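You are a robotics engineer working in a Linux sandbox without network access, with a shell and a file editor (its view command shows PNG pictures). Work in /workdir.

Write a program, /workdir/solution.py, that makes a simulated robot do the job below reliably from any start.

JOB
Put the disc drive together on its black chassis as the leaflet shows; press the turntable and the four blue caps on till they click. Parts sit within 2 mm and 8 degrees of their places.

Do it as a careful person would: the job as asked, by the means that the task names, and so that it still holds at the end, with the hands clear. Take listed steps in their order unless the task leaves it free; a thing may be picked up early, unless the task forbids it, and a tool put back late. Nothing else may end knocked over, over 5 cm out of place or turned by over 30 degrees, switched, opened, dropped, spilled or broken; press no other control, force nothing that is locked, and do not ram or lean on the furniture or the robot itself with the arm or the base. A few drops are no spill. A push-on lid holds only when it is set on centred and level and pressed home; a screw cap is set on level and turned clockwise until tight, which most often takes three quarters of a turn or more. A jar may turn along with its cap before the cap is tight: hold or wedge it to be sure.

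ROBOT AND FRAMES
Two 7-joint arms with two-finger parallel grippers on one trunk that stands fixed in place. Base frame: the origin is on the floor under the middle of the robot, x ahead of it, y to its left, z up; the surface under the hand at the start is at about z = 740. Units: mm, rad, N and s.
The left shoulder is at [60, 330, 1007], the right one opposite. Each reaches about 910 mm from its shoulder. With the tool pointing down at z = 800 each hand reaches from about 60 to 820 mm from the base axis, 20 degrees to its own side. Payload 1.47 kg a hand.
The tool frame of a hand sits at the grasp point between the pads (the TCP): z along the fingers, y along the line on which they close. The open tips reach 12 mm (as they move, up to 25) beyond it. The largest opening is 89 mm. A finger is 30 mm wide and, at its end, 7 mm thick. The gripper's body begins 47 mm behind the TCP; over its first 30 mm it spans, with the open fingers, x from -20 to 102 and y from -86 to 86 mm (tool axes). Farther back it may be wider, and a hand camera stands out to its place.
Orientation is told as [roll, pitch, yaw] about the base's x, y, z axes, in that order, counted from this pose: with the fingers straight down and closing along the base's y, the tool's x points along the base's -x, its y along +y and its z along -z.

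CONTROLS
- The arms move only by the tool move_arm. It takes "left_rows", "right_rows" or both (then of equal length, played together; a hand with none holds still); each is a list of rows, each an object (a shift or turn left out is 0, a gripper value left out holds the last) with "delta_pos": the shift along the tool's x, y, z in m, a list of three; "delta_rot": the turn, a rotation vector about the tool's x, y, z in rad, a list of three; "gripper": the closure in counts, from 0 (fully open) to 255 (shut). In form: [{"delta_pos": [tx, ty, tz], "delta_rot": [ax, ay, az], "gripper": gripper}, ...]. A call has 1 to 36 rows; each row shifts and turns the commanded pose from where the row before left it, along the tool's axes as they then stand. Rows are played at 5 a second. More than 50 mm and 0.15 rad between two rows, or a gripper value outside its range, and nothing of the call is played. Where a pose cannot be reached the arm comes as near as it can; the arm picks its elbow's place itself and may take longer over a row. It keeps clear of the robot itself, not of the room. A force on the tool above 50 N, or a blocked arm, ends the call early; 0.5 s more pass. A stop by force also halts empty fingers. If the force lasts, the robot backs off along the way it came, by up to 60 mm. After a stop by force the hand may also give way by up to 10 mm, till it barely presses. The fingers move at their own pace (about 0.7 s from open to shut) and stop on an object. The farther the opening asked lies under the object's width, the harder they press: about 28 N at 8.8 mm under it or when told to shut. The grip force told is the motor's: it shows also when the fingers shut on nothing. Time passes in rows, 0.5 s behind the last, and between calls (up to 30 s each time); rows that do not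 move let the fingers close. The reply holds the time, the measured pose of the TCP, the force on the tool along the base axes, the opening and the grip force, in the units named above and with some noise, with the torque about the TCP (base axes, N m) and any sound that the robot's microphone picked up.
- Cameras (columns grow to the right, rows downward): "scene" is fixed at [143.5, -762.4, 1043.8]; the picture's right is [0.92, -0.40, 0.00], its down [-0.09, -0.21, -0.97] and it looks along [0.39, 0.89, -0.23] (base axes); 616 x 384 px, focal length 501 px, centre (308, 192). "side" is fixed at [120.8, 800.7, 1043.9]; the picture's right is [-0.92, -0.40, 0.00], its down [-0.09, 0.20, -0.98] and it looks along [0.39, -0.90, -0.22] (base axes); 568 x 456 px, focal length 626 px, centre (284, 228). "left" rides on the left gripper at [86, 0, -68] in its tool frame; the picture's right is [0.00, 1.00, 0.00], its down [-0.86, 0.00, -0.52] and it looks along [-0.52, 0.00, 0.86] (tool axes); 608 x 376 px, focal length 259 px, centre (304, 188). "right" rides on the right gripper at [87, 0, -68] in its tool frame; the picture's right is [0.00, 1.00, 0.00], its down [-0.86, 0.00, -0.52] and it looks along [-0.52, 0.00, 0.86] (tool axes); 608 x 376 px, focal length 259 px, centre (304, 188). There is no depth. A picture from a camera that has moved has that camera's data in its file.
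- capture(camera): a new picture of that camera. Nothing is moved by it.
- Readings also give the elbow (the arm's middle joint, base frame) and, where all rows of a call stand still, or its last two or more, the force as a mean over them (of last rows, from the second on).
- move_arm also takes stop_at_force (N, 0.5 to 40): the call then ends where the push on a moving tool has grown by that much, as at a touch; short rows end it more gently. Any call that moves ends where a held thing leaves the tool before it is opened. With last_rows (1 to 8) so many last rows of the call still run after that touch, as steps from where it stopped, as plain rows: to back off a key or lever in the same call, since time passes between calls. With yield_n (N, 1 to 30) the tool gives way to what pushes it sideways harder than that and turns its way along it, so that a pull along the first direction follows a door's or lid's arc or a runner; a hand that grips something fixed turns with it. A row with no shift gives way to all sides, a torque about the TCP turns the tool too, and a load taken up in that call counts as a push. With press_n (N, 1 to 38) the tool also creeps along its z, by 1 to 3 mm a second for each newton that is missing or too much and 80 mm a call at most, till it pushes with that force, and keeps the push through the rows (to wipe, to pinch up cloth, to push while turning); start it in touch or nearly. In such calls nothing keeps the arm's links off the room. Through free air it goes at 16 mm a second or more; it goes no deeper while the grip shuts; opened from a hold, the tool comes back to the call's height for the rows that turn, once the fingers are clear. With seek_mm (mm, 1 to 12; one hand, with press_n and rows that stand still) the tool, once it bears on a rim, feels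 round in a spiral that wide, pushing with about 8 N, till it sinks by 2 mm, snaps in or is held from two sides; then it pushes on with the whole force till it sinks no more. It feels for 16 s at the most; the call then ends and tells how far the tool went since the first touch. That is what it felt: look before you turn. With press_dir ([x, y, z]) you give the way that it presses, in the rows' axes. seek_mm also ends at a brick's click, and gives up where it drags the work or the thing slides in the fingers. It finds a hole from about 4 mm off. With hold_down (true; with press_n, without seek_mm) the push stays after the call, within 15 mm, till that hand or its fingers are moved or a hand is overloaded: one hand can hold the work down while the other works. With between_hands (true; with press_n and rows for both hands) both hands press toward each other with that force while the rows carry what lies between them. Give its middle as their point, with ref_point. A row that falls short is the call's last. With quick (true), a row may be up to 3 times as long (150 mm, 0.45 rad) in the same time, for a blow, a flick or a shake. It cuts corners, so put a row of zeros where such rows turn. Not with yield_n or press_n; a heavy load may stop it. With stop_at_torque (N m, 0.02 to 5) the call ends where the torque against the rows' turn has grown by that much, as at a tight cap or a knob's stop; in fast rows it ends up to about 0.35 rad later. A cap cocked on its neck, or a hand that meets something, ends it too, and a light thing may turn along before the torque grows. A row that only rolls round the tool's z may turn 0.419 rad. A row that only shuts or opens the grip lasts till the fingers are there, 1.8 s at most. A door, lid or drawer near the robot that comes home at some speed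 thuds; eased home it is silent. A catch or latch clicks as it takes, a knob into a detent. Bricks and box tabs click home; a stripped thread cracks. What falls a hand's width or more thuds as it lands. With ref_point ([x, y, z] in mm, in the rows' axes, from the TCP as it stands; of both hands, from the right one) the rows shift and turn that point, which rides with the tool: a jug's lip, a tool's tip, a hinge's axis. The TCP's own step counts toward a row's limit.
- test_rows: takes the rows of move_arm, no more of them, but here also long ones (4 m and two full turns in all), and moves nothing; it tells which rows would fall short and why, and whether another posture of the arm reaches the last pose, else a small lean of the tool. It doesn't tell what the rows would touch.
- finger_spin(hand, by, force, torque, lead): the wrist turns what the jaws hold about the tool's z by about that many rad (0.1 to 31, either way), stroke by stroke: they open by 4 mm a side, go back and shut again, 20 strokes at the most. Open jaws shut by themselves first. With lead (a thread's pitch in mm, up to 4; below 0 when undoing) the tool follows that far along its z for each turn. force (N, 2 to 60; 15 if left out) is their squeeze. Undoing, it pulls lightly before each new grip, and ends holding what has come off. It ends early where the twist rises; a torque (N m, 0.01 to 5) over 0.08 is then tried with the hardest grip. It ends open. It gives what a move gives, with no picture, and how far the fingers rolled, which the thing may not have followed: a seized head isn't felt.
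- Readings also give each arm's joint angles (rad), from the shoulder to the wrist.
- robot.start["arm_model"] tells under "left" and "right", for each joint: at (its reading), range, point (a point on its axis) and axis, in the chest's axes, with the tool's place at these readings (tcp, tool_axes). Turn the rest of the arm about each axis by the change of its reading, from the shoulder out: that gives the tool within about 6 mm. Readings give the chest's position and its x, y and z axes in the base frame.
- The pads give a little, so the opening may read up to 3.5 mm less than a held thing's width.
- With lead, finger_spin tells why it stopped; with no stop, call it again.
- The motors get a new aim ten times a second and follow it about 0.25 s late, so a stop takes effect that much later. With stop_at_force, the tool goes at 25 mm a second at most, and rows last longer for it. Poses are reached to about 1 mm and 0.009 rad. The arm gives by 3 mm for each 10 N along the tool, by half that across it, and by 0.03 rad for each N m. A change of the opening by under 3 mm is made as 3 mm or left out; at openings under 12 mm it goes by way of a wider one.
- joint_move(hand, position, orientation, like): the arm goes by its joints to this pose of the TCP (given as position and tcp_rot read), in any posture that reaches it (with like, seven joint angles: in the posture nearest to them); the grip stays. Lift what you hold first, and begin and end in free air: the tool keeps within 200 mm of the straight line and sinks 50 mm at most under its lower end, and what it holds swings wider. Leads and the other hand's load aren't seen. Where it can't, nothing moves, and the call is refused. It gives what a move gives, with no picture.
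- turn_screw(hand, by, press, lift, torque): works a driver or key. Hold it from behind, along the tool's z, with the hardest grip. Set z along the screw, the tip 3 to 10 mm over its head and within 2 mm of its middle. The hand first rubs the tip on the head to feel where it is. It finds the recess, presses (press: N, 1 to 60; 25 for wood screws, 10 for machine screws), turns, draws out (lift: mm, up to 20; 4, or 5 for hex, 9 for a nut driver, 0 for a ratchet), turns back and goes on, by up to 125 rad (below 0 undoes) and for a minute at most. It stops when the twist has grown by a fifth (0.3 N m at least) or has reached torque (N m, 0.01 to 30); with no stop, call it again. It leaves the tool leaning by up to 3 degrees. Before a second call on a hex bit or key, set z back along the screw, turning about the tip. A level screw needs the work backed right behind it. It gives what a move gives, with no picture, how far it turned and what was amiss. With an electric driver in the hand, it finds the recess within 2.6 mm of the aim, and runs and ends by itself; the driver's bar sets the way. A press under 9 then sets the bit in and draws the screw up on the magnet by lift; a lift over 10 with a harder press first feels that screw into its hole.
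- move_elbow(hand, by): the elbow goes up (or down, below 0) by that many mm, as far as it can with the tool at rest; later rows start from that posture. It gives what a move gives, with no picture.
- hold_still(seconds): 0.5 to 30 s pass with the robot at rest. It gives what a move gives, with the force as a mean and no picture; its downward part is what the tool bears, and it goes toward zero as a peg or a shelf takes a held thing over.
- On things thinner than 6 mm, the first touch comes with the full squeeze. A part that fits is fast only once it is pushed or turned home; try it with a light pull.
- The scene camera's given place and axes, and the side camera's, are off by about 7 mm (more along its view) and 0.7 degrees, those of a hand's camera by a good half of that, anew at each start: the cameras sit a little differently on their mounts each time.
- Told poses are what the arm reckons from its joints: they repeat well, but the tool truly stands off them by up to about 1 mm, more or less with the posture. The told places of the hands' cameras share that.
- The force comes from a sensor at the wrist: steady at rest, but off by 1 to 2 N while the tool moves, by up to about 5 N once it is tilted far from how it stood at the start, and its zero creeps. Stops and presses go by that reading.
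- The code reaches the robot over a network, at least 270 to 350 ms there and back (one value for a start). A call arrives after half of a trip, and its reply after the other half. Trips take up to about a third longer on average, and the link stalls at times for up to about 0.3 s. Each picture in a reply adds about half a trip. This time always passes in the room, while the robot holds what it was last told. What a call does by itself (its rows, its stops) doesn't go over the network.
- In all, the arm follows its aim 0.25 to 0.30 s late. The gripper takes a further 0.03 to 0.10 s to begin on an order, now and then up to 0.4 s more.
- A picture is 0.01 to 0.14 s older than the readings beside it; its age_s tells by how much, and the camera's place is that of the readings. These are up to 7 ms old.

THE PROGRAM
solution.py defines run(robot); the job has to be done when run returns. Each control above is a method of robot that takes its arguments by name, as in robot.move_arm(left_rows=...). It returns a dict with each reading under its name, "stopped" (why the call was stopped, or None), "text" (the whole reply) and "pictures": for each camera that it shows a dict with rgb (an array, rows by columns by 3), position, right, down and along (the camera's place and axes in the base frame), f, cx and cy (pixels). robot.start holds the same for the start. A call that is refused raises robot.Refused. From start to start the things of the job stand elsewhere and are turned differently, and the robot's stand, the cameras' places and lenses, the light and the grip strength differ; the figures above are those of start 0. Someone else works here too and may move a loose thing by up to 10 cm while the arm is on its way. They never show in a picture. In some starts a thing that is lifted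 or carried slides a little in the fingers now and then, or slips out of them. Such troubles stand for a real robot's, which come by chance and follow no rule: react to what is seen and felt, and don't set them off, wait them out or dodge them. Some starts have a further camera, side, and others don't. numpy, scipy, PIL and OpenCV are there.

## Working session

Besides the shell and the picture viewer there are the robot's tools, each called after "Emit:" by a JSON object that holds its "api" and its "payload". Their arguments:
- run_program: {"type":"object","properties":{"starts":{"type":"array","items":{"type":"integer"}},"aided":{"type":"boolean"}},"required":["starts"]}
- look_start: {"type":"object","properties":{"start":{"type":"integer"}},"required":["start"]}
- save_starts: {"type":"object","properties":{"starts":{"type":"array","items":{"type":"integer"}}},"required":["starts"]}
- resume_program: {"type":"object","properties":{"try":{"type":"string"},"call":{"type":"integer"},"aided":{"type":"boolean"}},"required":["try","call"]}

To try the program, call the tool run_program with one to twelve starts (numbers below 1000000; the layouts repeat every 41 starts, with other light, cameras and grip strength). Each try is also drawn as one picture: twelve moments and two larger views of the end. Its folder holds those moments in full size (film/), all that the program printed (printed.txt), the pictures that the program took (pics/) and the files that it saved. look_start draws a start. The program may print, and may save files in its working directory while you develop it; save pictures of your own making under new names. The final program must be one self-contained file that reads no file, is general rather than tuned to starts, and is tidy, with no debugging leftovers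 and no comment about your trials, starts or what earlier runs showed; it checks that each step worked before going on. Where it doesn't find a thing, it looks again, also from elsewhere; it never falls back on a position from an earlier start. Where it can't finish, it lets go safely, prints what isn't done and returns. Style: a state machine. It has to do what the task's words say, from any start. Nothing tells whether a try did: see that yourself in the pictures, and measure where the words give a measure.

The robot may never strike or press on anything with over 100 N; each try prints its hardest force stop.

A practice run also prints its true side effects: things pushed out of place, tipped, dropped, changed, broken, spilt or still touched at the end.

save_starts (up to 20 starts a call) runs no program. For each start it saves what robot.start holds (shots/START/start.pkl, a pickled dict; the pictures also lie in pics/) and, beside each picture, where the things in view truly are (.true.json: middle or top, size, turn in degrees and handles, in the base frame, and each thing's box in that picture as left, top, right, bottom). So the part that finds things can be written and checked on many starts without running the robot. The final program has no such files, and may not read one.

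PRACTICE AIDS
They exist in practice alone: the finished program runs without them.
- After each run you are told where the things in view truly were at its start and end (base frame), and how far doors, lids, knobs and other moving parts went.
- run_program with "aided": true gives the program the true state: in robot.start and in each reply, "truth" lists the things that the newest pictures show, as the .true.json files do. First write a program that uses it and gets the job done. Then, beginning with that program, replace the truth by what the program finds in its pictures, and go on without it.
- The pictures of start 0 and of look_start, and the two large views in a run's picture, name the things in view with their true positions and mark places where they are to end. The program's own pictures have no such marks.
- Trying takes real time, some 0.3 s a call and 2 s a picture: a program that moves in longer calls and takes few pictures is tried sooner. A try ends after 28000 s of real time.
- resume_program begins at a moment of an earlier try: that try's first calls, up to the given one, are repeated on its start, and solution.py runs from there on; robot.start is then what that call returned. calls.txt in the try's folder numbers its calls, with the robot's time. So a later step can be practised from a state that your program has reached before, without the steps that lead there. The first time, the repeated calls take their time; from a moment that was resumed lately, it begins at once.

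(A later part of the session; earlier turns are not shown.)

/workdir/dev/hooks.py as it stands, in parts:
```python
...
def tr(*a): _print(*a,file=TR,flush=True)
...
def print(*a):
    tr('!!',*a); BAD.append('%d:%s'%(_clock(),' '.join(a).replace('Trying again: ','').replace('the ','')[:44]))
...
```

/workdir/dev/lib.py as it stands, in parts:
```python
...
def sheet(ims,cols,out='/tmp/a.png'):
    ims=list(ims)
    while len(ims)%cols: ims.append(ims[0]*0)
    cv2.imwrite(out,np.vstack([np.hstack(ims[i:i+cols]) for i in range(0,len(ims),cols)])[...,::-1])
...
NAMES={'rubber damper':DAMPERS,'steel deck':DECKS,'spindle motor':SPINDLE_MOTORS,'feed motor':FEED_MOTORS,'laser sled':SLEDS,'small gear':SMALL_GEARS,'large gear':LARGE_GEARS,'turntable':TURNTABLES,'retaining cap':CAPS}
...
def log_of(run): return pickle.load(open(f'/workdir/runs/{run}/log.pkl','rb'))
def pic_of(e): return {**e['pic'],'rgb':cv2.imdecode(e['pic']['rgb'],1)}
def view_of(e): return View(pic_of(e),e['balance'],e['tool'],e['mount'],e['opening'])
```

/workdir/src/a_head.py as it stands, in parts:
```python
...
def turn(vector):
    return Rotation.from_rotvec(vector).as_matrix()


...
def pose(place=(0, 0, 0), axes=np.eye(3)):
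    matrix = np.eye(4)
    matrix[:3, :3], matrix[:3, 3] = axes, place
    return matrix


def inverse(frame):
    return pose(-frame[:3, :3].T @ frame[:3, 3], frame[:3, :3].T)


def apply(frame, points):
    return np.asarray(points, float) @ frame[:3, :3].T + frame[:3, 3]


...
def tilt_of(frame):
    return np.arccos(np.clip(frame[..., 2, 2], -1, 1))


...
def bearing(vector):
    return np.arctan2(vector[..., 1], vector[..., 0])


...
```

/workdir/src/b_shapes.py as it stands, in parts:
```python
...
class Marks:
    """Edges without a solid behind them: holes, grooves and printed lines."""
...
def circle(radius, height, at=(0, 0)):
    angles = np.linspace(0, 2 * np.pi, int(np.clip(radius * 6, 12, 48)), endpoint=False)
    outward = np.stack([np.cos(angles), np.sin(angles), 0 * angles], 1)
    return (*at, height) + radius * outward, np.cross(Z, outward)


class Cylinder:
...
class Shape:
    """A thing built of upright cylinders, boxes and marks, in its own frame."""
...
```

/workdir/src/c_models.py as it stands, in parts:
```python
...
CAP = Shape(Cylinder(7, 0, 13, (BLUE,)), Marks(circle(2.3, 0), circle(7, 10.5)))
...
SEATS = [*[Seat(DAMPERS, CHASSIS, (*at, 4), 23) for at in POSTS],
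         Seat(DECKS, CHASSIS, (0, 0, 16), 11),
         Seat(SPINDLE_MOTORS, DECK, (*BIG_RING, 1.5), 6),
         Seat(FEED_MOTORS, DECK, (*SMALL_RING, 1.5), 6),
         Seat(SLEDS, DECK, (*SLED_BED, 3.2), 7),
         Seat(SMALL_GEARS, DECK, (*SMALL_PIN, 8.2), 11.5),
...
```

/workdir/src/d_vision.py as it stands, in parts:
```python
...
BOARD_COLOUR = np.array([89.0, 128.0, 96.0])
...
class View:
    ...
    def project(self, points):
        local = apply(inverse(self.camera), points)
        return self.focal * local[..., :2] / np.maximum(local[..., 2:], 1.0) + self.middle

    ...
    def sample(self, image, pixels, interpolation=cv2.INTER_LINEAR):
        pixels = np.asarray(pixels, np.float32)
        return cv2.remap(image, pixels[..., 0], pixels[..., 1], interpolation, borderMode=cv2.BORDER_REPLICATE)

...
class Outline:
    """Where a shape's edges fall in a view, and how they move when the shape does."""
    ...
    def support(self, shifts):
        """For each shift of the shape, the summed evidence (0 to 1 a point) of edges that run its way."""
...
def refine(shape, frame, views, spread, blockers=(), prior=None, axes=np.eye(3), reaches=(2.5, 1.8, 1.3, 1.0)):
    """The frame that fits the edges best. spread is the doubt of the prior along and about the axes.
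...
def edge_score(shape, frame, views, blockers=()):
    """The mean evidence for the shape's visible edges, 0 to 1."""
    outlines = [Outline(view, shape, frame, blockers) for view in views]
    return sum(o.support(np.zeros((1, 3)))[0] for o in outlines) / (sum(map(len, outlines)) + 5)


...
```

```bash
cd /workdir; cat > dev/tr.sh <<'EOF'
# usage: tr.sh run from to  (times)
awk -v a=${2:-0} -v b=${3:-99999} '/^[a-z_]+\[/{for(i=1;i<=NF;i++) if($i~/^t[0-9]+$/) t=substr($i,2)+0} t>=a&&t<=b' runs/$1/trace.txt | sed -E 's/ +/ /g; s/\[ /[/g; s/ \]/]/g; s/stopped in row [0-9]+ \([a-z ]+\): //; s/\.([] ])/\1/g' | cut -c1-${W:-150}
EOF
chmod +x dev/tr.sh; for r in 86 91 103 108; do echo "== $r"; grep -E '^  rec|odd|missed' runs/011_start$r/trace.txt | grep -E 'spindle|feed|odd|missed|False' | sed -E 's/ +/ /g; s/\[ /[/g' | cut -c1-140 | head -24; done
```

```text
== 86
 odd ['spindle motor', 'large gear', 'turntable'] [625.8 57.6 750.8] TRUE spindle motor d[-1.8 -0.6 9.2] tilt 0
 odd ['spindle motor', 'turntable', 'large gear'] [550.5 301.6 760.8] TRUE deck d[-60.5 17.4 2.2] tilt 6
 odd ['spindle motor', 'turntable', 'large gear'] [550.5 301.5 761.5] TRUE deck d[-60.5 17.5 1.5] tilt 6
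 rec damper False [579.9 187.7 754. ] tilt 0 e0.03 p-0.99 TRUE damper d[32.1 35.3 -0. ] tilt 0
 odd ['spindle motor', 'large gear', 'turntable'] [632.3 -280.6 757.2] TRUE turntable d[-85.3 71.6 -3.2] tilt 0
 rec spindle motor True [623.9 56.9 760.1] tilt 0 e0.64 p0.86 TRUE spindle motor d[0.1 0.1 -0.1] tilt 0
 rec spindle motor True [535.3 82.8 777.6] tilt 0 e0.62 p0.05 TRUE spindle motor d[-0.3 0.2 0.4] tilt 0
 rec feed motor True [411.3 -293. 757.4] tilt 0 e0.46 p0.74 TRUE feed motor d[-0.3 -0. -0.4] tilt 0
 rec feed motor True [502.1 77.6 774.3] tilt 9 e0.51 p0.50 TRUE feed motor d[-2.1 0.4 0.7] tilt 0
 rec feed motor True [390.7 30.1 757.4] tilt 0 e0.49 p0.58 TRUE feed motor d[0.3 -0.1 -0.4] tilt 0
 rec feed motor True [501.4 79.1 775.8] tilt 180 e0.49 p0.39 TRUE feed motor d[-0.4 -1.1 -0.8] tilt 0
 odd ['spindle motor', 'large gear', 'turntable'] [630.3 -284.2 761.1] TRUE turntable d[-83.3 75.2 -7.1] tilt 0
 rec feed motor True [500.9 77.8 775.1] tilt 0 e0.51 p0.73 TRUE feed motor d[0.1 0.2 -0.1] tilt 0
 rec feed motor True [505.3 82.8 775.4] tilt 0 e0.43 p0.69 TRUE feed motor d[-0.3 -0.8 -0.4] tilt 0
== 91
 odd ['spindle motor', 'large gear', 'turntable'] [475.5 75. 751. ] TRUE spindle motor d[-0.5 0. 9. ] tilt 0
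 odd ['spindle motor', 'large gear', 'turntable'] [621.5 302.3 758.2] TRUE damper d[-24.5 -28.3 -4.2] tilt 0
 odd ['spindle motor', 'large gear', 'turntable'] [808.4 333.6 791.4] TRUE deck d[-110.4 -52.6 -28.4] tilt 6
 rec spindle motor False [475.5 75. 751. ] tilt 180 e0.01 p0.99 TRUE small gear d[-49.5 6. -5. ] tilt 0
 odd ['spindle motor', 'large gear', 'turntable'] [489. 173.1 751.3] TRUE spindle motor d[-0. -1.1 8.7] tilt 0
 odd ['feed motor', 'sled'] [761.4 -48.2 740.9] TRUE feed motor d[1.6 0.2 7.1] tilt 92
 rec spindle motor True [489.2 172.6 751.5] tilt 178 e0.63 p0.79 TRUE spindle motor d[-0.2 -0.6 8.5] tilt 0
 odd ['spindle motor', 'turntable', 'large gear'] [425. 27.1 741.7] TRUE turntable d[-1. 1.9 8.3] tilt 18
 odd ['damper', 'feed motor', 'sled'] [758.6 -47.9 746.4] TRUE feed motor d[4.4 -0.1 1.6] tilt 92
 odd ['spindle motor', 'large gear', 'turntable'] [488.7 173. 751.1] TRUE spindle motor d[0.3 -1. 8.9] tilt 0
 odd ['spindle motor', 'large gear', 'turntable'] [730.5 -284.9 757.8] TRUE cap d[-1.5 37.9 -3.8] tilt 0
 rec spindle motor True [489.2 172.5 751.2] tilt 180 e0.62 p0.78 TRUE spindle motor d[-0.2 -0.5 8.8] tilt 0
 odd ['spindle motor', 'large gear', 'turntable'] [489.2 173.2 751.2] TRUE spindle motor d[-0.2 -1.2 8.8] tilt 0
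 odd ['spindle motor', 'large gear', 'turntable'] [828.4 342.7 816.9] TRUE damper d[-156.4 -238.7 -58.9] tilt 0
 rec spindle motor True [489.2 172.4 751.4] tilt 180 e0.62 p0.78 TRUE spindle motor d[-0.2 -0.4 8.6] tilt 0
 odd ['feed motor', 'sled'] [761.8 -49. 740. ] TRUE feed motor d[1.2 1. 8. ] tilt 92
 odd ['spindle motor', 'large gear', 'turntable'] [488.8 173.1 751.4] TRUE spindle motor d[0.2 -1.1 8.6] tilt 0
 rec spindle motor True [489.5 172.9 751.3] tilt 178 e0.62 p0.77 TRUE spindle motor d[-0.5 -0.9 8.7] tilt 0
 odd ['spindle motor', 'large gear', 'turntable'] [488.4 172.8 751.6] TRUE spindle motor d[0.6 -0.8 8.4] tilt 0
 rec spindle motor True [489.2 172.5 751.4] tilt 178 e0.62 p0.78 TRUE spindle motor d[-0.2 -0.5 8.6] tilt 0
 odd ['spindle motor', 'turntable', 'large gear'] [425.7 27.8 742. ] TRUE turntable d[-1.7 1.2 8. ] tilt 18
 odd ['spindle motor', 'large gear', 'turntable'] [833.8 333.9 823.5] TRUE damper d[-161.8 -229.9 -65.5] tilt 0
 rec spindle motor True [489.3 172.4 760.1] tilt 0 e0.62 p0.83 TRUE spindle motor d[-0.3 -0.4 -0.1] tilt 0
 rec spindle motor True [636.2 83.1 777.8] tilt 0 e0.63 p0.06 TRUE spindle motor d[-0.2 -0.1 0.2] tilt 0
== 103
 odd ['spindle motor', 'large gear', 'turntable'] [368.5 -190.8 743.9] TRUE spindle motor d[-4.5 1.8 8.1] tilt 90
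 odd ['spindle motor', 'turntable', 'large gear'] [794.9 262.7 811.4] TRUE damper d[-109.9 -93.7 -57.4] tilt 0
 odd ['spindle motor', 'large gear', 'turntable'] [682.6 -337.6 749.5] TRUE cap d[3.4 34.6 4.5] tilt 0
 odd ['spindle motor', 'large gear', 'turntable'] [780.6 262.4 781. ] TRUE damper d[-95.6 -93.4 -27. ] tilt 0
 rec spindle motor False [368.5 -190.8 743.9] tilt 180 e0.15 p0.82 TRUE spindle motor d[-4.5 1.8 8.1] tilt 90
 odd ['spindle motor', 'large gear', 'turntable'] [698.4 -179.4 741.6] TRUE large gear d[3.6 0.4 10.4] tilt 33
 rec spindle motor True [363.3 -188.6 751.9] tilt 91 e0.43 p0.91 TRUE spindle motor d[0.7 -0.4 0.1] tilt 90
 rec spindle motor True [447. -57.6 760.1] tilt 0 e0.64 p0.87 TRUE spindle motor d[-0. 0.6 -0.1] tilt 0
 rec spindle motor True [586.1 32.6 778.1] tilt 0 e0.65 p0.06 TRUE spindle motor d[-0.1 -0.6 -0.1] tilt 0
 rec feed motor True [468.3 -261.3 757.4] tilt 0 e0.42 p0.79 TRUE feed motor d[0.7 0.3 -0.4] tilt 0
 rec feed motor True [551.1 26.5 775.2] tilt 0 e0.45 p0.70 TRUE feed motor d[-0.1 0.5 -0.2] tilt 0
 odd ['spindle motor', 'turntable', 'large gear'] [698.1 -76.5 748. ] TRUE turntable d[0.9 2.5 5. ] tilt 32
 rec feed motor True [555.6 27.3 774. ] tilt 10 e0.51 p0.70 TRUE feed motor d[1.4 -0.3 1. ] tilt 0
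 rec feed motor True [443.1 -3.4 757.4] tilt 0 e0.51 p0.51 TRUE feed motor d[0.9 0.4 -0.4] tilt 0
 rec feed motor True [558.9 26.9 774.5] tilt 0 e0.50 p0.62 TRUE feed motor d[0.1 0.1 0.5] tilt 0
== 108
 odd ['spindle motor', 'large gear', 'turntable'] [832.8 -431.5 757.2] TRUE cap d[-58.8 18.5 -3.2] tilt 0
 rec spindle motor True [618.8 -378.7 760.1] tilt 0 e0.56 p0.85 TRUE spindle motor d[-0.8 0.7 -0.1] tilt 0
 rec spindle motor True [735.7 -67.7 769.8] tilt 180 e0.70 p0.18 TRUE spindle motor d[-0.7 -0.3 8.2] tilt 0
 odd ['spindle motor', 'large gear', 'turntable'] [832.3 -437. 753. ] TRUE cap d[-58.3 24. 1. ] tilt 0
 missed spindle motor [735.0, -68.0, 778.0] 0
 rec spindle motor False [832.3 -437. 753. ] tilt 0 e0.10 p0.73 TRUE cap d[-58.3 24. 1. ] tilt 0
 missed spindle motor [735.0, -68.0, 778.0] 0
 rec spindle motor True [735.7 -67.8 778.5] tilt 0 e0.71 p0.10 TRUE spindle motor d[-0.7 -0.2 -0.5] tilt 0
 rec feed motor True [734.6 -215.5 757.4] tilt 0 e0.48 p0.73 TRUE feed motor d[-0.6 0.5 -0.4] tilt 0
 rec feed motor True [700.3 -74.7 774.5] tilt 13 e0.51 p0.59 TRUE feed motor d[-0.3 0.7 0.5] tilt 0
 rec feed motor True [590.7 -38.9 757.4] tilt 0 e0.45 p0.47 TRUE feed motor d[-0.7 -0.1 -0.4] tilt 0
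 rec feed motor True [701.8 -75.9 776.1] tilt 179 e0.47 p0.57 TRUE feed motor d[-1.8 0.9 -1.1] tilt 0
 odd ['spindle motor', 'large gear', 'turntable'] [833. -439.5 754.6] TRUE cap d[-59. 26.5 -0.6] tilt 0
 rec feed motor True [701.6 -74.4 772.1] tilt 13 e0.48 p0.32 TRUE feed motor d[-1.6 -0.6 2.9] tilt 0
 rec feed motor True [589.9 -41.4 757.4] tilt 0 e0.41 p0.78 TRUE feed motor d[0.1 -0.6 -0.4] tilt 0
 rec feed motor True [701.1 -74.8 775.5] tilt 0 e0.45 p0.75 TRUE feed motor d[-1.1 -0.2 -0.5] tilt 0
 rec feed motor True [705.6 -72. 773.8] tilt 0 e0.52 p0.26 TRUE feed motor d[-0.6 -1. 1.2] tilt 0
!! Trying again: the fingers missed the feed motor.
 odd ['spindle motor', 'large gear', 'turntable'] [831.4 -435.7 758.2] TRUE damper d[-52.4 279.7 -0.2] tilt 0
 rec feed motor True [706.4 -71.3 774.2] tilt 9 e0.55 p0.22 TRUE feed motor d[1.6 -1.7 0.8] tilt 0
!! Trying again: the fingers missed the feed motor.
 odd ['spindle motor', 'large gear', 'turntable'] [831.9 -437.4 757.8] TRUE damper d[-51.9 281.4 0.2] tilt 0
 rec feed motor True [707.6 -71.3 774.2] tilt 10 e0.56 p0.18 TRUE feed motor d[1.4 -1.7 0.8] tilt 0
 rec feed motor True [594.7 -20.3 757.4] tilt 0 e0.45 p0.74 TRUE feed motor d[0.3 -0.7 -0.4] tilt 0
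```

```bash
cd /workdir; dev/tr.sh 011_start86 1180 1420; grep -c elbow runs/011*/trace.txt; grep -c cannot runs/011*/trace.txt;  grep elbow runs/011_start108/trace.txt | head -5
```

```text
pick[turntable] t1186 #167
 pre 0.93 [-0.1 -0.6 -0.1]
insert[turntable] t1209 #169
 like 0.77
 down left [0.3 -0 4.1] stop
examine[turntable] t1224 #170
 rec turntable True [536.6 84.4 790.4] tilt 0 e0.64 p0.17 TRUE turntable d[-0.6 -0.4 -0.4] tilt 0
 sits True [0.5 1.2 1.5] tilt 0.2 
press[turntable] t1233 #173
 mv r t1252 at [537 85 819.6] miss [1.3 0.8 7.1] F [-1.1 -1.9 9.3] w 0.0 
 mv r t1254 at [537.6 85.3 819.3] miss [2.3 1.5 10.3] F [-2.6 -4.2 14.8] w 0.0 
 mv r t1256 at [537 85.1 818.3] miss [2.6 1.9 12.8] F [-2.5 -4.5 17.4] w 0.0 : snap
examine[cap] t1259 #173
 rec cap True [323.4 -214 746.5] tilt 0 e0.67 p0.72 TRUE cap d[-0.4 -0 -0.5] tilt 0
 plan right SEAT cost 0.9 w14 lean -0 world lean -0 at [10 0 28.4]
pick[cap] t1270 #176
 pre 0.87 [-0.3 -0 -0]
insert[cap] t1284 #178
 like 0.88
 down left [0.3 -0.1 4.4] stop
examine[cap] t1299 #179
 elbow r [-0 0.5 0.6 1.9 -0.3 0.9 -0.3] -> [0.1 0.4 0.4 1.9 -0.2 0.9 -0.4] tool [0 -0.1 0.5]
 rec cap True [573.4 -4.1 774.2] tilt 0 e0.73 p0.86 TRUE cap d[-0.4 0.1 -0.2] tilt 0
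 sits True [-0.2 0.3 1.4] tilt 0.2 
press[cap] t1309 #182
 mv r t1323 at [573.5 -3.9 804.4] miss [0.7 0.2 7.1] F [-3 -3 10.4] w 0.0 
 mv r t1325 at [573.8 -3.6 803] miss [1.5 0.5 9.2] F [-4.3 -4 15.5] w 0.0 : snap
examine[cap] t1328 #182
 rec cap True [475.1 -102 754.4] tilt 0 e0.60 p0.85 TRUE cap d[-0.1 -0 -0.4] tilt 0
 plan right SEAT cost 0.2 w14 lean -0 world lean 0 at [4 0 26.9]
pick[cap] t1338 #185
 pre 0.70 [0.4 -0.8 -0]
insert[cap] t1351 #187
 like 0.84
 down left [0.6 -0.3 3.8] stop
examine[cap] t1366 #188
 rec cap True [573.5 106.6 774.5] tilt 0 e0.70 p0.82 TRUE cap d[-0.5 -0.6 -0.5] tilt 0
 sits True [-0.4 -0 1.4] tilt 0.2 
press[cap] t1376 #191
 mv r t1390 at [573.6 106.8 804.5] miss [0.6 0.2 7] F [-3 -2.5 9.2] w 0.0 
 mv r t1391 at [574.2 107.3 804.1] miss [1.7 0.9 10.1] F [-4.9 -5 14.7] w 0.0 
 mv r t1393 at [574.4 107.3 804] miss [2.9 1.5 13.5] F [-4 -3.4 17.7] w 0.0 
 mv r t1395 at [574.4 107.5 803.9] miss [4.1 2.3 16.9] F [-3.1 -3.2 21.6] w 0.0 
 mv r t1396 at [574.5 107.6 803.8] miss [5.3 3.3 20.3] F [-3 -3.1 25.1] w 0.0 
 mv r t1398 at [574.1 107.5 802.8] miss [6.2 4.1 22.8] F [-2.3 -3.1 27.8] w 0.0 : snap
examine[cap] t1402 #191
 rec cap True [437 110.2 754.4] tilt 0 e0.60 p0.79 TRUE cap d[-0 -0.2 -0.4] tilt 0
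 plan right SEAT cost 0.3 w14 lean -0 world lean 0 at [4 0 26.9]
pick[cap] t1411 #194
 pre 0.83 [-0.4 0.1 -0]
runs/011_start103/trace.txt:18
runs/011_start108/trace.txt:9
runs/011_start86/trace.txt:11
runs/011_start91/trace.txt:22
runs/011_start103/trace.txt:0
runs/011_start108/trace.txt:0
runs/011_start86/trace.txt:0
runs/011_start91/trace.txt:0
    elbow l [ 0.4 -0.5 -0.7  2.3 -0.3  1.3 -1.4] -> [ 0.2 -0.4 -0.5  2.3 -0.2  1.2 -1.4] tool [-0.3 -0.2 -0.1]
    elbow l [ 0.7  0.7 -0.7  1.6  0.7  1.   1.2] -> [ 0.5  0.7 -0.5  1.7  0.5  0.9  1.3] tool [-0.2 -0.1 -0.5]
    elbow r [-1.   0.3  0.6  1.9  0.1  0.9 -1.5] -> [-1.   0.3  0.6  1.9  0.1  0.9 -1.5] tool [0.2 0.1 0. ]
    elbow r [-0.8  0.3  0.8  2.   0.1  0.9 -1.5] -> [-0.4  0.2  0.3  2.   0.3  0.9 -1.6] tool [ 0.6 -0.7  0.3]
    elbow l [ 0.5 -0.5 -0.7  2.3 -0.3  1.3 -1.3] -> [-0.1 -0.4 -0.2  2.3 -0.1  1.2 -1.5] tool [ 0.9  0.1 -0.6]
```

```bash
cd /workdir/dev; cat > v1.py <<'EOF'
from lib import *
KN={k.name:k for k in NAMES.values()}
# usage: v1.py kind run:idx ...   crops about the true place of that kind
ims=[]
for a in sys.argv[2:]:
    run,I=a.split(':'); L=log_of(run)
    for i in map(int,I.split(',')):
        e=L[i]; v=view_of(e); T=[t for t in e['truth'] if NAMES.get(t['name']) is KN[sys.argv[1]]]
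        t=min(T,key=lambda t:np.linalg.norm(t['centre']-v.eye)); u=v.project(np.array(t['centre'],float)); h=int(v.focal*17/np.linalg.norm(t['centre']-v.eye))
        im=cv2.getRectSubPix(np.uint8((pic_of(e)['rgb']*(BOARD_COLOUR/e['balance'])).clip(0,255)),(2*h,2*h),tuple(map(float,u))); ims.append(cv2.resize(im,(250,250),interpolation=cv2.INTER_CUBIC))
sheet(ims,5)
EOF
for r in 86 91 103 108; do grep -E '^(examine|pick)\[feed' ../runs/011_start$r/trace.txt | head -5 | tr '\n' ' '; echo; done
```

```text
examine[feed motor] t661 #102 pick[feed motor] t683 #105 examine[feed motor] t738 #108 pick[feed motor] t747 #111 examine[feed motor] t778 #113 
examine[feed motor] t1156 #168 pick[feed motor] t1175 #171 examine[feed motor] t1229 #173 pick[feed motor] t1239 #176 examine[feed motor] t1274 #178 
examine[feed motor] t615 #96 pick[feed motor] t638 #99 examine[feed motor] t695 #102 examine[feed motor] t1640 #228 pick[feed motor] t1656 #231 
examine[feed motor] t916 #135 pick[feed motor] t934 #138 examine[feed motor] t990 #141 pick[feed motor] t1001 #144 examine[feed motor] t1034 #146 
```

```bash
cd /workdir/dev; rm -f /tmp/a.png; python v1.py "feed motor" 011_start86:102,103,105,108,109,110 011_start91:168,169,170,171 011_start108:135,136,138,141,143
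```

```text
(no output)
```

View /tmp/a.png

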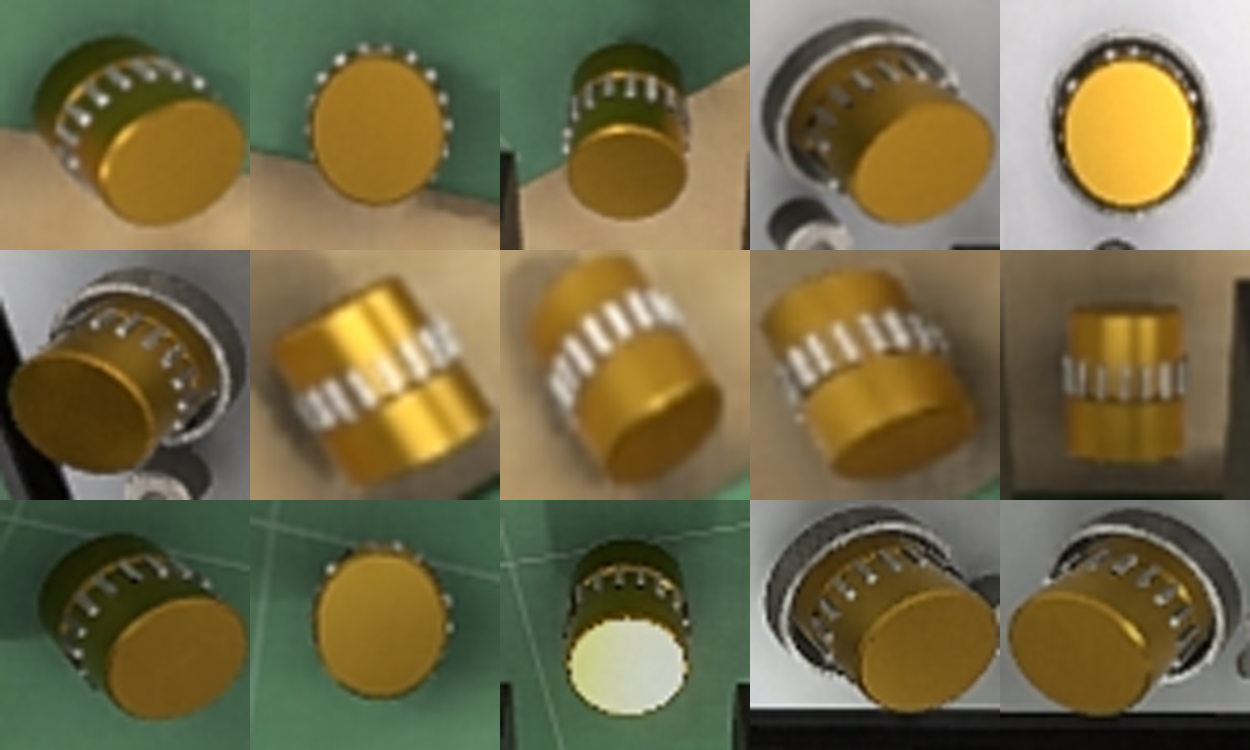

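```bash
cd /workdir/dev; cat > v2.py <<'EOF'
from lib import *
M=Shape(Cylinder(8,0,7.5),Cylinder(7.5,7,19))
def unwrap(v,F,r=7.8):
    e=apply(inverse(F),v.eye); a=bearing(e)+np.linspace(-1,1,80); z=np.arange(21,-2,-.125)
    P=apply(F,np.stack(np.broadcast_arrays(r*np.cos(a)[None],r*np.sin(a)[None],z[:,None]),-1))
    im=v.sample(v.rgb,v.project(P),cv2.INTER_CUBIC).clip(0,255).astype('u1'); im=cv2.resize(im,None,fx=2,fy=2)
    for k in range(0,20): y=int((21-k)*16); cv2.line(im,(0,y),(14 if k%5==0 else 6,y),(255,0,255))
    return im
ims=[]
for run,I,j in (('011_start91',(168,169,170),171),('011_start91',(173,174,175),176),('011_start86',(102,103,104),105)):
    L=log_of(run); V=[view_of(L[i]) for i in (*I,j)]; F=L[j]['thing'][1]
    for flip in (0,1):
        G=F@pose((0,0,19),turn(Y*np.pi)) if flip else F
        G=refine(M,G,V,(2,2,2,.1,.1,.1)); print(run,flip,G[:3,2],apply(G,M.middle),'%.3f'%edge_score(M,G,V))
        if not flip: ims+=[unwrap(v,G) for v in V[:3 if j==105 else 4]]
sheet(ims[:8],8)
EOF
rm -f /tmp/a.png; python v2.py
```

```text
011_start91 0 [ 1.    0.   -0.03] [762.78 -47.86 749.05] 0.487
011_start91 1 [-1.   -0.03  0.07] [762.87 -47.72 749.1 ] 0.423
011_start91 0 [ 0.86 -0.51 -0.03] [492.11 -70.04 756.98] 0.532
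011_start91 1 [-0.85  0.52  0.07] [491.81 -70.21 757.08] 0.412
011_start86 0 [0.01 0.03 1.  ] [ 411.23 -293.2   757.97] 0.569
011_start86 1 [ 0.    0.03 -1.  ] [ 411.54 -292.71  757.97] 0.440
```

View /tmp/a.png

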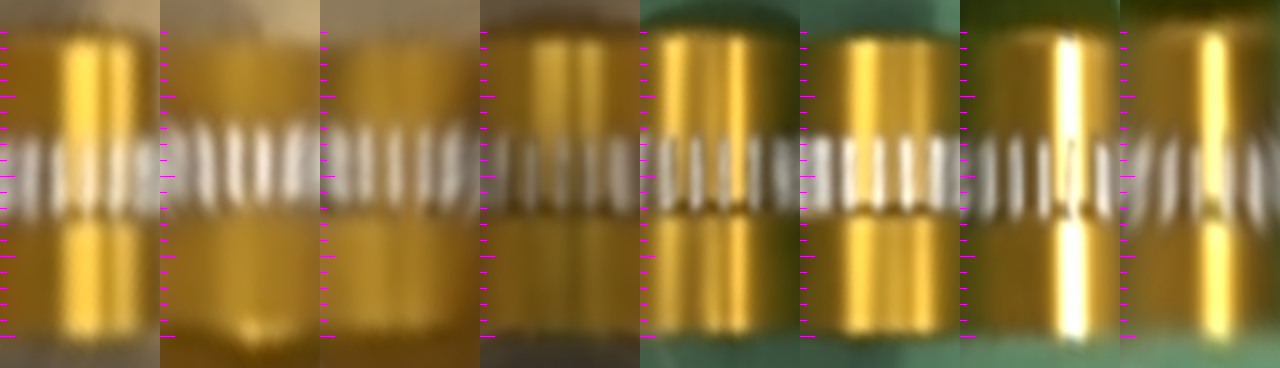

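```bash
cd /workdir/dev; cat > v3.py <<'EOF'
from lib import *
KN={k.name:k for k in NAMES.values()}
MODELS={'feed motor':[Shape(Cylinder(8,0,7.8),Cylinder(7.5,7,19)),Shape(Cylinder(8,0,7.8),Cylinder(7.5,7,19),Marks(circle(8,12.4))),Shape(Cylinder(7.9,0,7.6),Cylinder(7.4,7,18.8),Marks(circle(7.9,12.3))),Shape(Cylinder(7.9,0,7.6),Cylinder(7.4,7,18.8))],
 'cap':[CAP,Shape(Cylinder(7,0,13),Marks(circle(2.3,0),circle(7,10))),Shape(Cylinder(7,0,13),Marks(circle(2.3,0),circle(7,11))),Shape(Cylinder(7,0,13),Marks(circle(2.0,0),circle(7,9.5)))]}
def gain(M,F,V,B):
    O=[Outline(v,M,F,B) for v in V]; return sum(o.support(np.zeros((1,3)))[0]-.25*len(o) for o in O)
for run in sys.argv[2:]:
    L=log_of(run)
    for i in range(len(L)-3):
        e=L[i+3]
        if [x['state'] for x in L[i:i+4]]==['examine']*3+['pick'] and e['thing'][0]==[sys.argv[1]]:
            V=[view_of(x) for x in L[i:i+3]]; F=e['thing'][1]; out=''
            B=[(SEATS[s].kind.shape,e['chassis']@f) for s,f in e['built'].items()]
            if sys.argv[1]=='cap' and tilt_of(F)<.1 and i%3: continue
            for M in MODELS[sys.argv[1]]:
                flip=pose(2*M.middle,turn(Y*np.pi)); g=.1 if tilt_of(F)>.5 else .002; G=[refine(M,f,V,(2,2,2,g,g,g),B) for f in (F,F@flip)]
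                out+=' | e%.2f %.2f g%+.0f'%(edge_score(M,G[0],V,B),edge_score(M,G[1],V,B),gain(M,G[0],V,B)-gain(M,G[1],V,B))
            print(run[9:],i,'t%.0f'%np.degrees(tilt_of(F)),'z%.0f'%F[2,3],out)
EOF
python v3.py "feed motor" 011_start{86,91,103,108}; python v3.py cap 011_start{86,91,103,108}
```

```text
86 102 t0 z748  | e0.51 0.44 g+37 | e0.46 0.43 g+26 | e0.48 0.45 g+28 | e0.53 0.45 g+37
86 108 t9 z765  | e0.58 0.47 g+27 | e0.53 0.51 g+20 | e0.53 0.52 g+30 | e0.59 0.49 g+38
86 113 t0 z748  | e0.57 0.44 g+55 | e0.50 0.43 g+42 | e0.51 0.50 g+22 | e0.59 0.50 g+42
91 168 t90 z749  | e0.51 0.43 g+27 | e0.49 0.44 g+21 | e0.50 0.45 g+22 | e0.52 0.44 g+29
91 173 t90 z757  | e0.53 0.39 g+54 | e0.48 0.33 g+65 | e0.50 0.33 g+73 | e0.54 0.41 g+53
91 178 t0 z748  | e0.60 0.51 g+45 | e0.56 0.50 g+40 | e0.57 0.51 g+45 | e0.62 0.51 g+50
103 96 t0 z748  | e0.48 0.41 g+34 | e0.42 0.41 g+15 | e0.44 0.42 g+22 | e0.51 0.42 g+40
103 228 t10 z765  | e0.57 0.48 g+33 | e0.53 0.50 g+37 | e0.55 0.51 g+33 | e0.60 0.49 g+38
103 233 t0 z748  | e0.61 0.48 g+49 | e0.54 0.49 g+39 | e0.55 0.51 g+32 | e0.62 0.50 g+46
108 135 t0 z748  | e0.56 0.45 g+46 | e0.49 0.44 g+33 | e0.50 0.48 g+27 | e0.56 0.48 g+41
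108 141 t13 z765  | e0.56 0.52 g+14 | e0.54 0.54 g+19 | e0.52 0.54 g+10 | e0.56 0.53 g+12
108 146 t0 z748  | e0.52 0.45 g+33 | e0.45 0.45 g+16 | e0.48 0.46 g+23 | e0.54 0.46 g+39
108 167 t13 z763  | e0.52 0.45 g+3 | e0.46 0.48 g-3 | e0.48 0.47 g+6 | e0.53 0.44 g+10
108 172 t0 z748  | e0.48 0.44 g+22 | e0.44 0.43 g+12 | e0.44 0.45 g+9 | e0.50 0.46 g+21
108 262 t0 z764  | e0.53 0.50 g+11 | e0.51 0.52 g+16 | e0.50 0.52 g+18 | e0.54 0.50 g+8
108 278 t9 z765  | e0.65 0.49 g+57 | e0.58 0.53 g+41 | e0.59 0.53 g+45 | e0.65 0.49 g+60
108 294 t10 z765  | e0.67 0.54 g+45 | e0.58 0.56 g+26 | e0.58 0.55 g+37 | e0.65 0.51 g+55
108 299 t0 z748  | e0.51 0.44 g+35 | e0.45 0.43 g+22 | e0.48 0.45 g+26 | e0.52 0.46 g+32
108 305 t9 z766  | e0.65 0.52 g+53 | e0.58 0.53 g+39 | e0.59 0.54 g+33 | e0.66 0.54 g+49
108 321 t10 z765  | e0.62 0.51 g+41 | e0.55 0.53 g+29 | e0.56 0.55 g+26 | e0.63 0.52 g+40
91 228 t0 z748  | e0.59 0.52 g+11 | e0.59 0.52 g+12 | e0.60 0.54 g+10 | e0.58 0.52 g+10
91 237 t0 z748  | e0.62 0.56 g+8 | e0.62 0.55 g+9 | e0.63 0.57 g+9 | e0.61 0.55 g+8
91 246 t0 z740  | e0.63 0.58 g+7 | e0.63 0.56 g+11 | e0.64 0.59 g+4 | e0.63 0.56 g+9
91 255 t0 z748  | e0.60 0.53 g+12 | e0.60 0.53 g+13 | e0.60 0.54 g+8 | e0.60 0.53 g+11
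103 173 t87 z747  | e0.50 0.46 g+20 | e0.48 0.46 g+12 | e0.51 0.46 g+21 | e0.46 0.46 g+9
103 196 t87 z746  | e0.57 0.51 g+15 | e0.56 0.51 g+11 | e0.56 0.52 g+10 | e0.52 0.51 g-0
103 201 t0 z748  | e0.59 0.54 g+6 | e0.59 0.53 g+8 | e0.60 0.56 g+5 | e0.59 0.53 g+8
103 210 t0 z748  | e0.55 0.49 g+11 | e0.55 0.49 g+11 | e0.56 0.50 g+10 | e0.54 0.49 g+8
```

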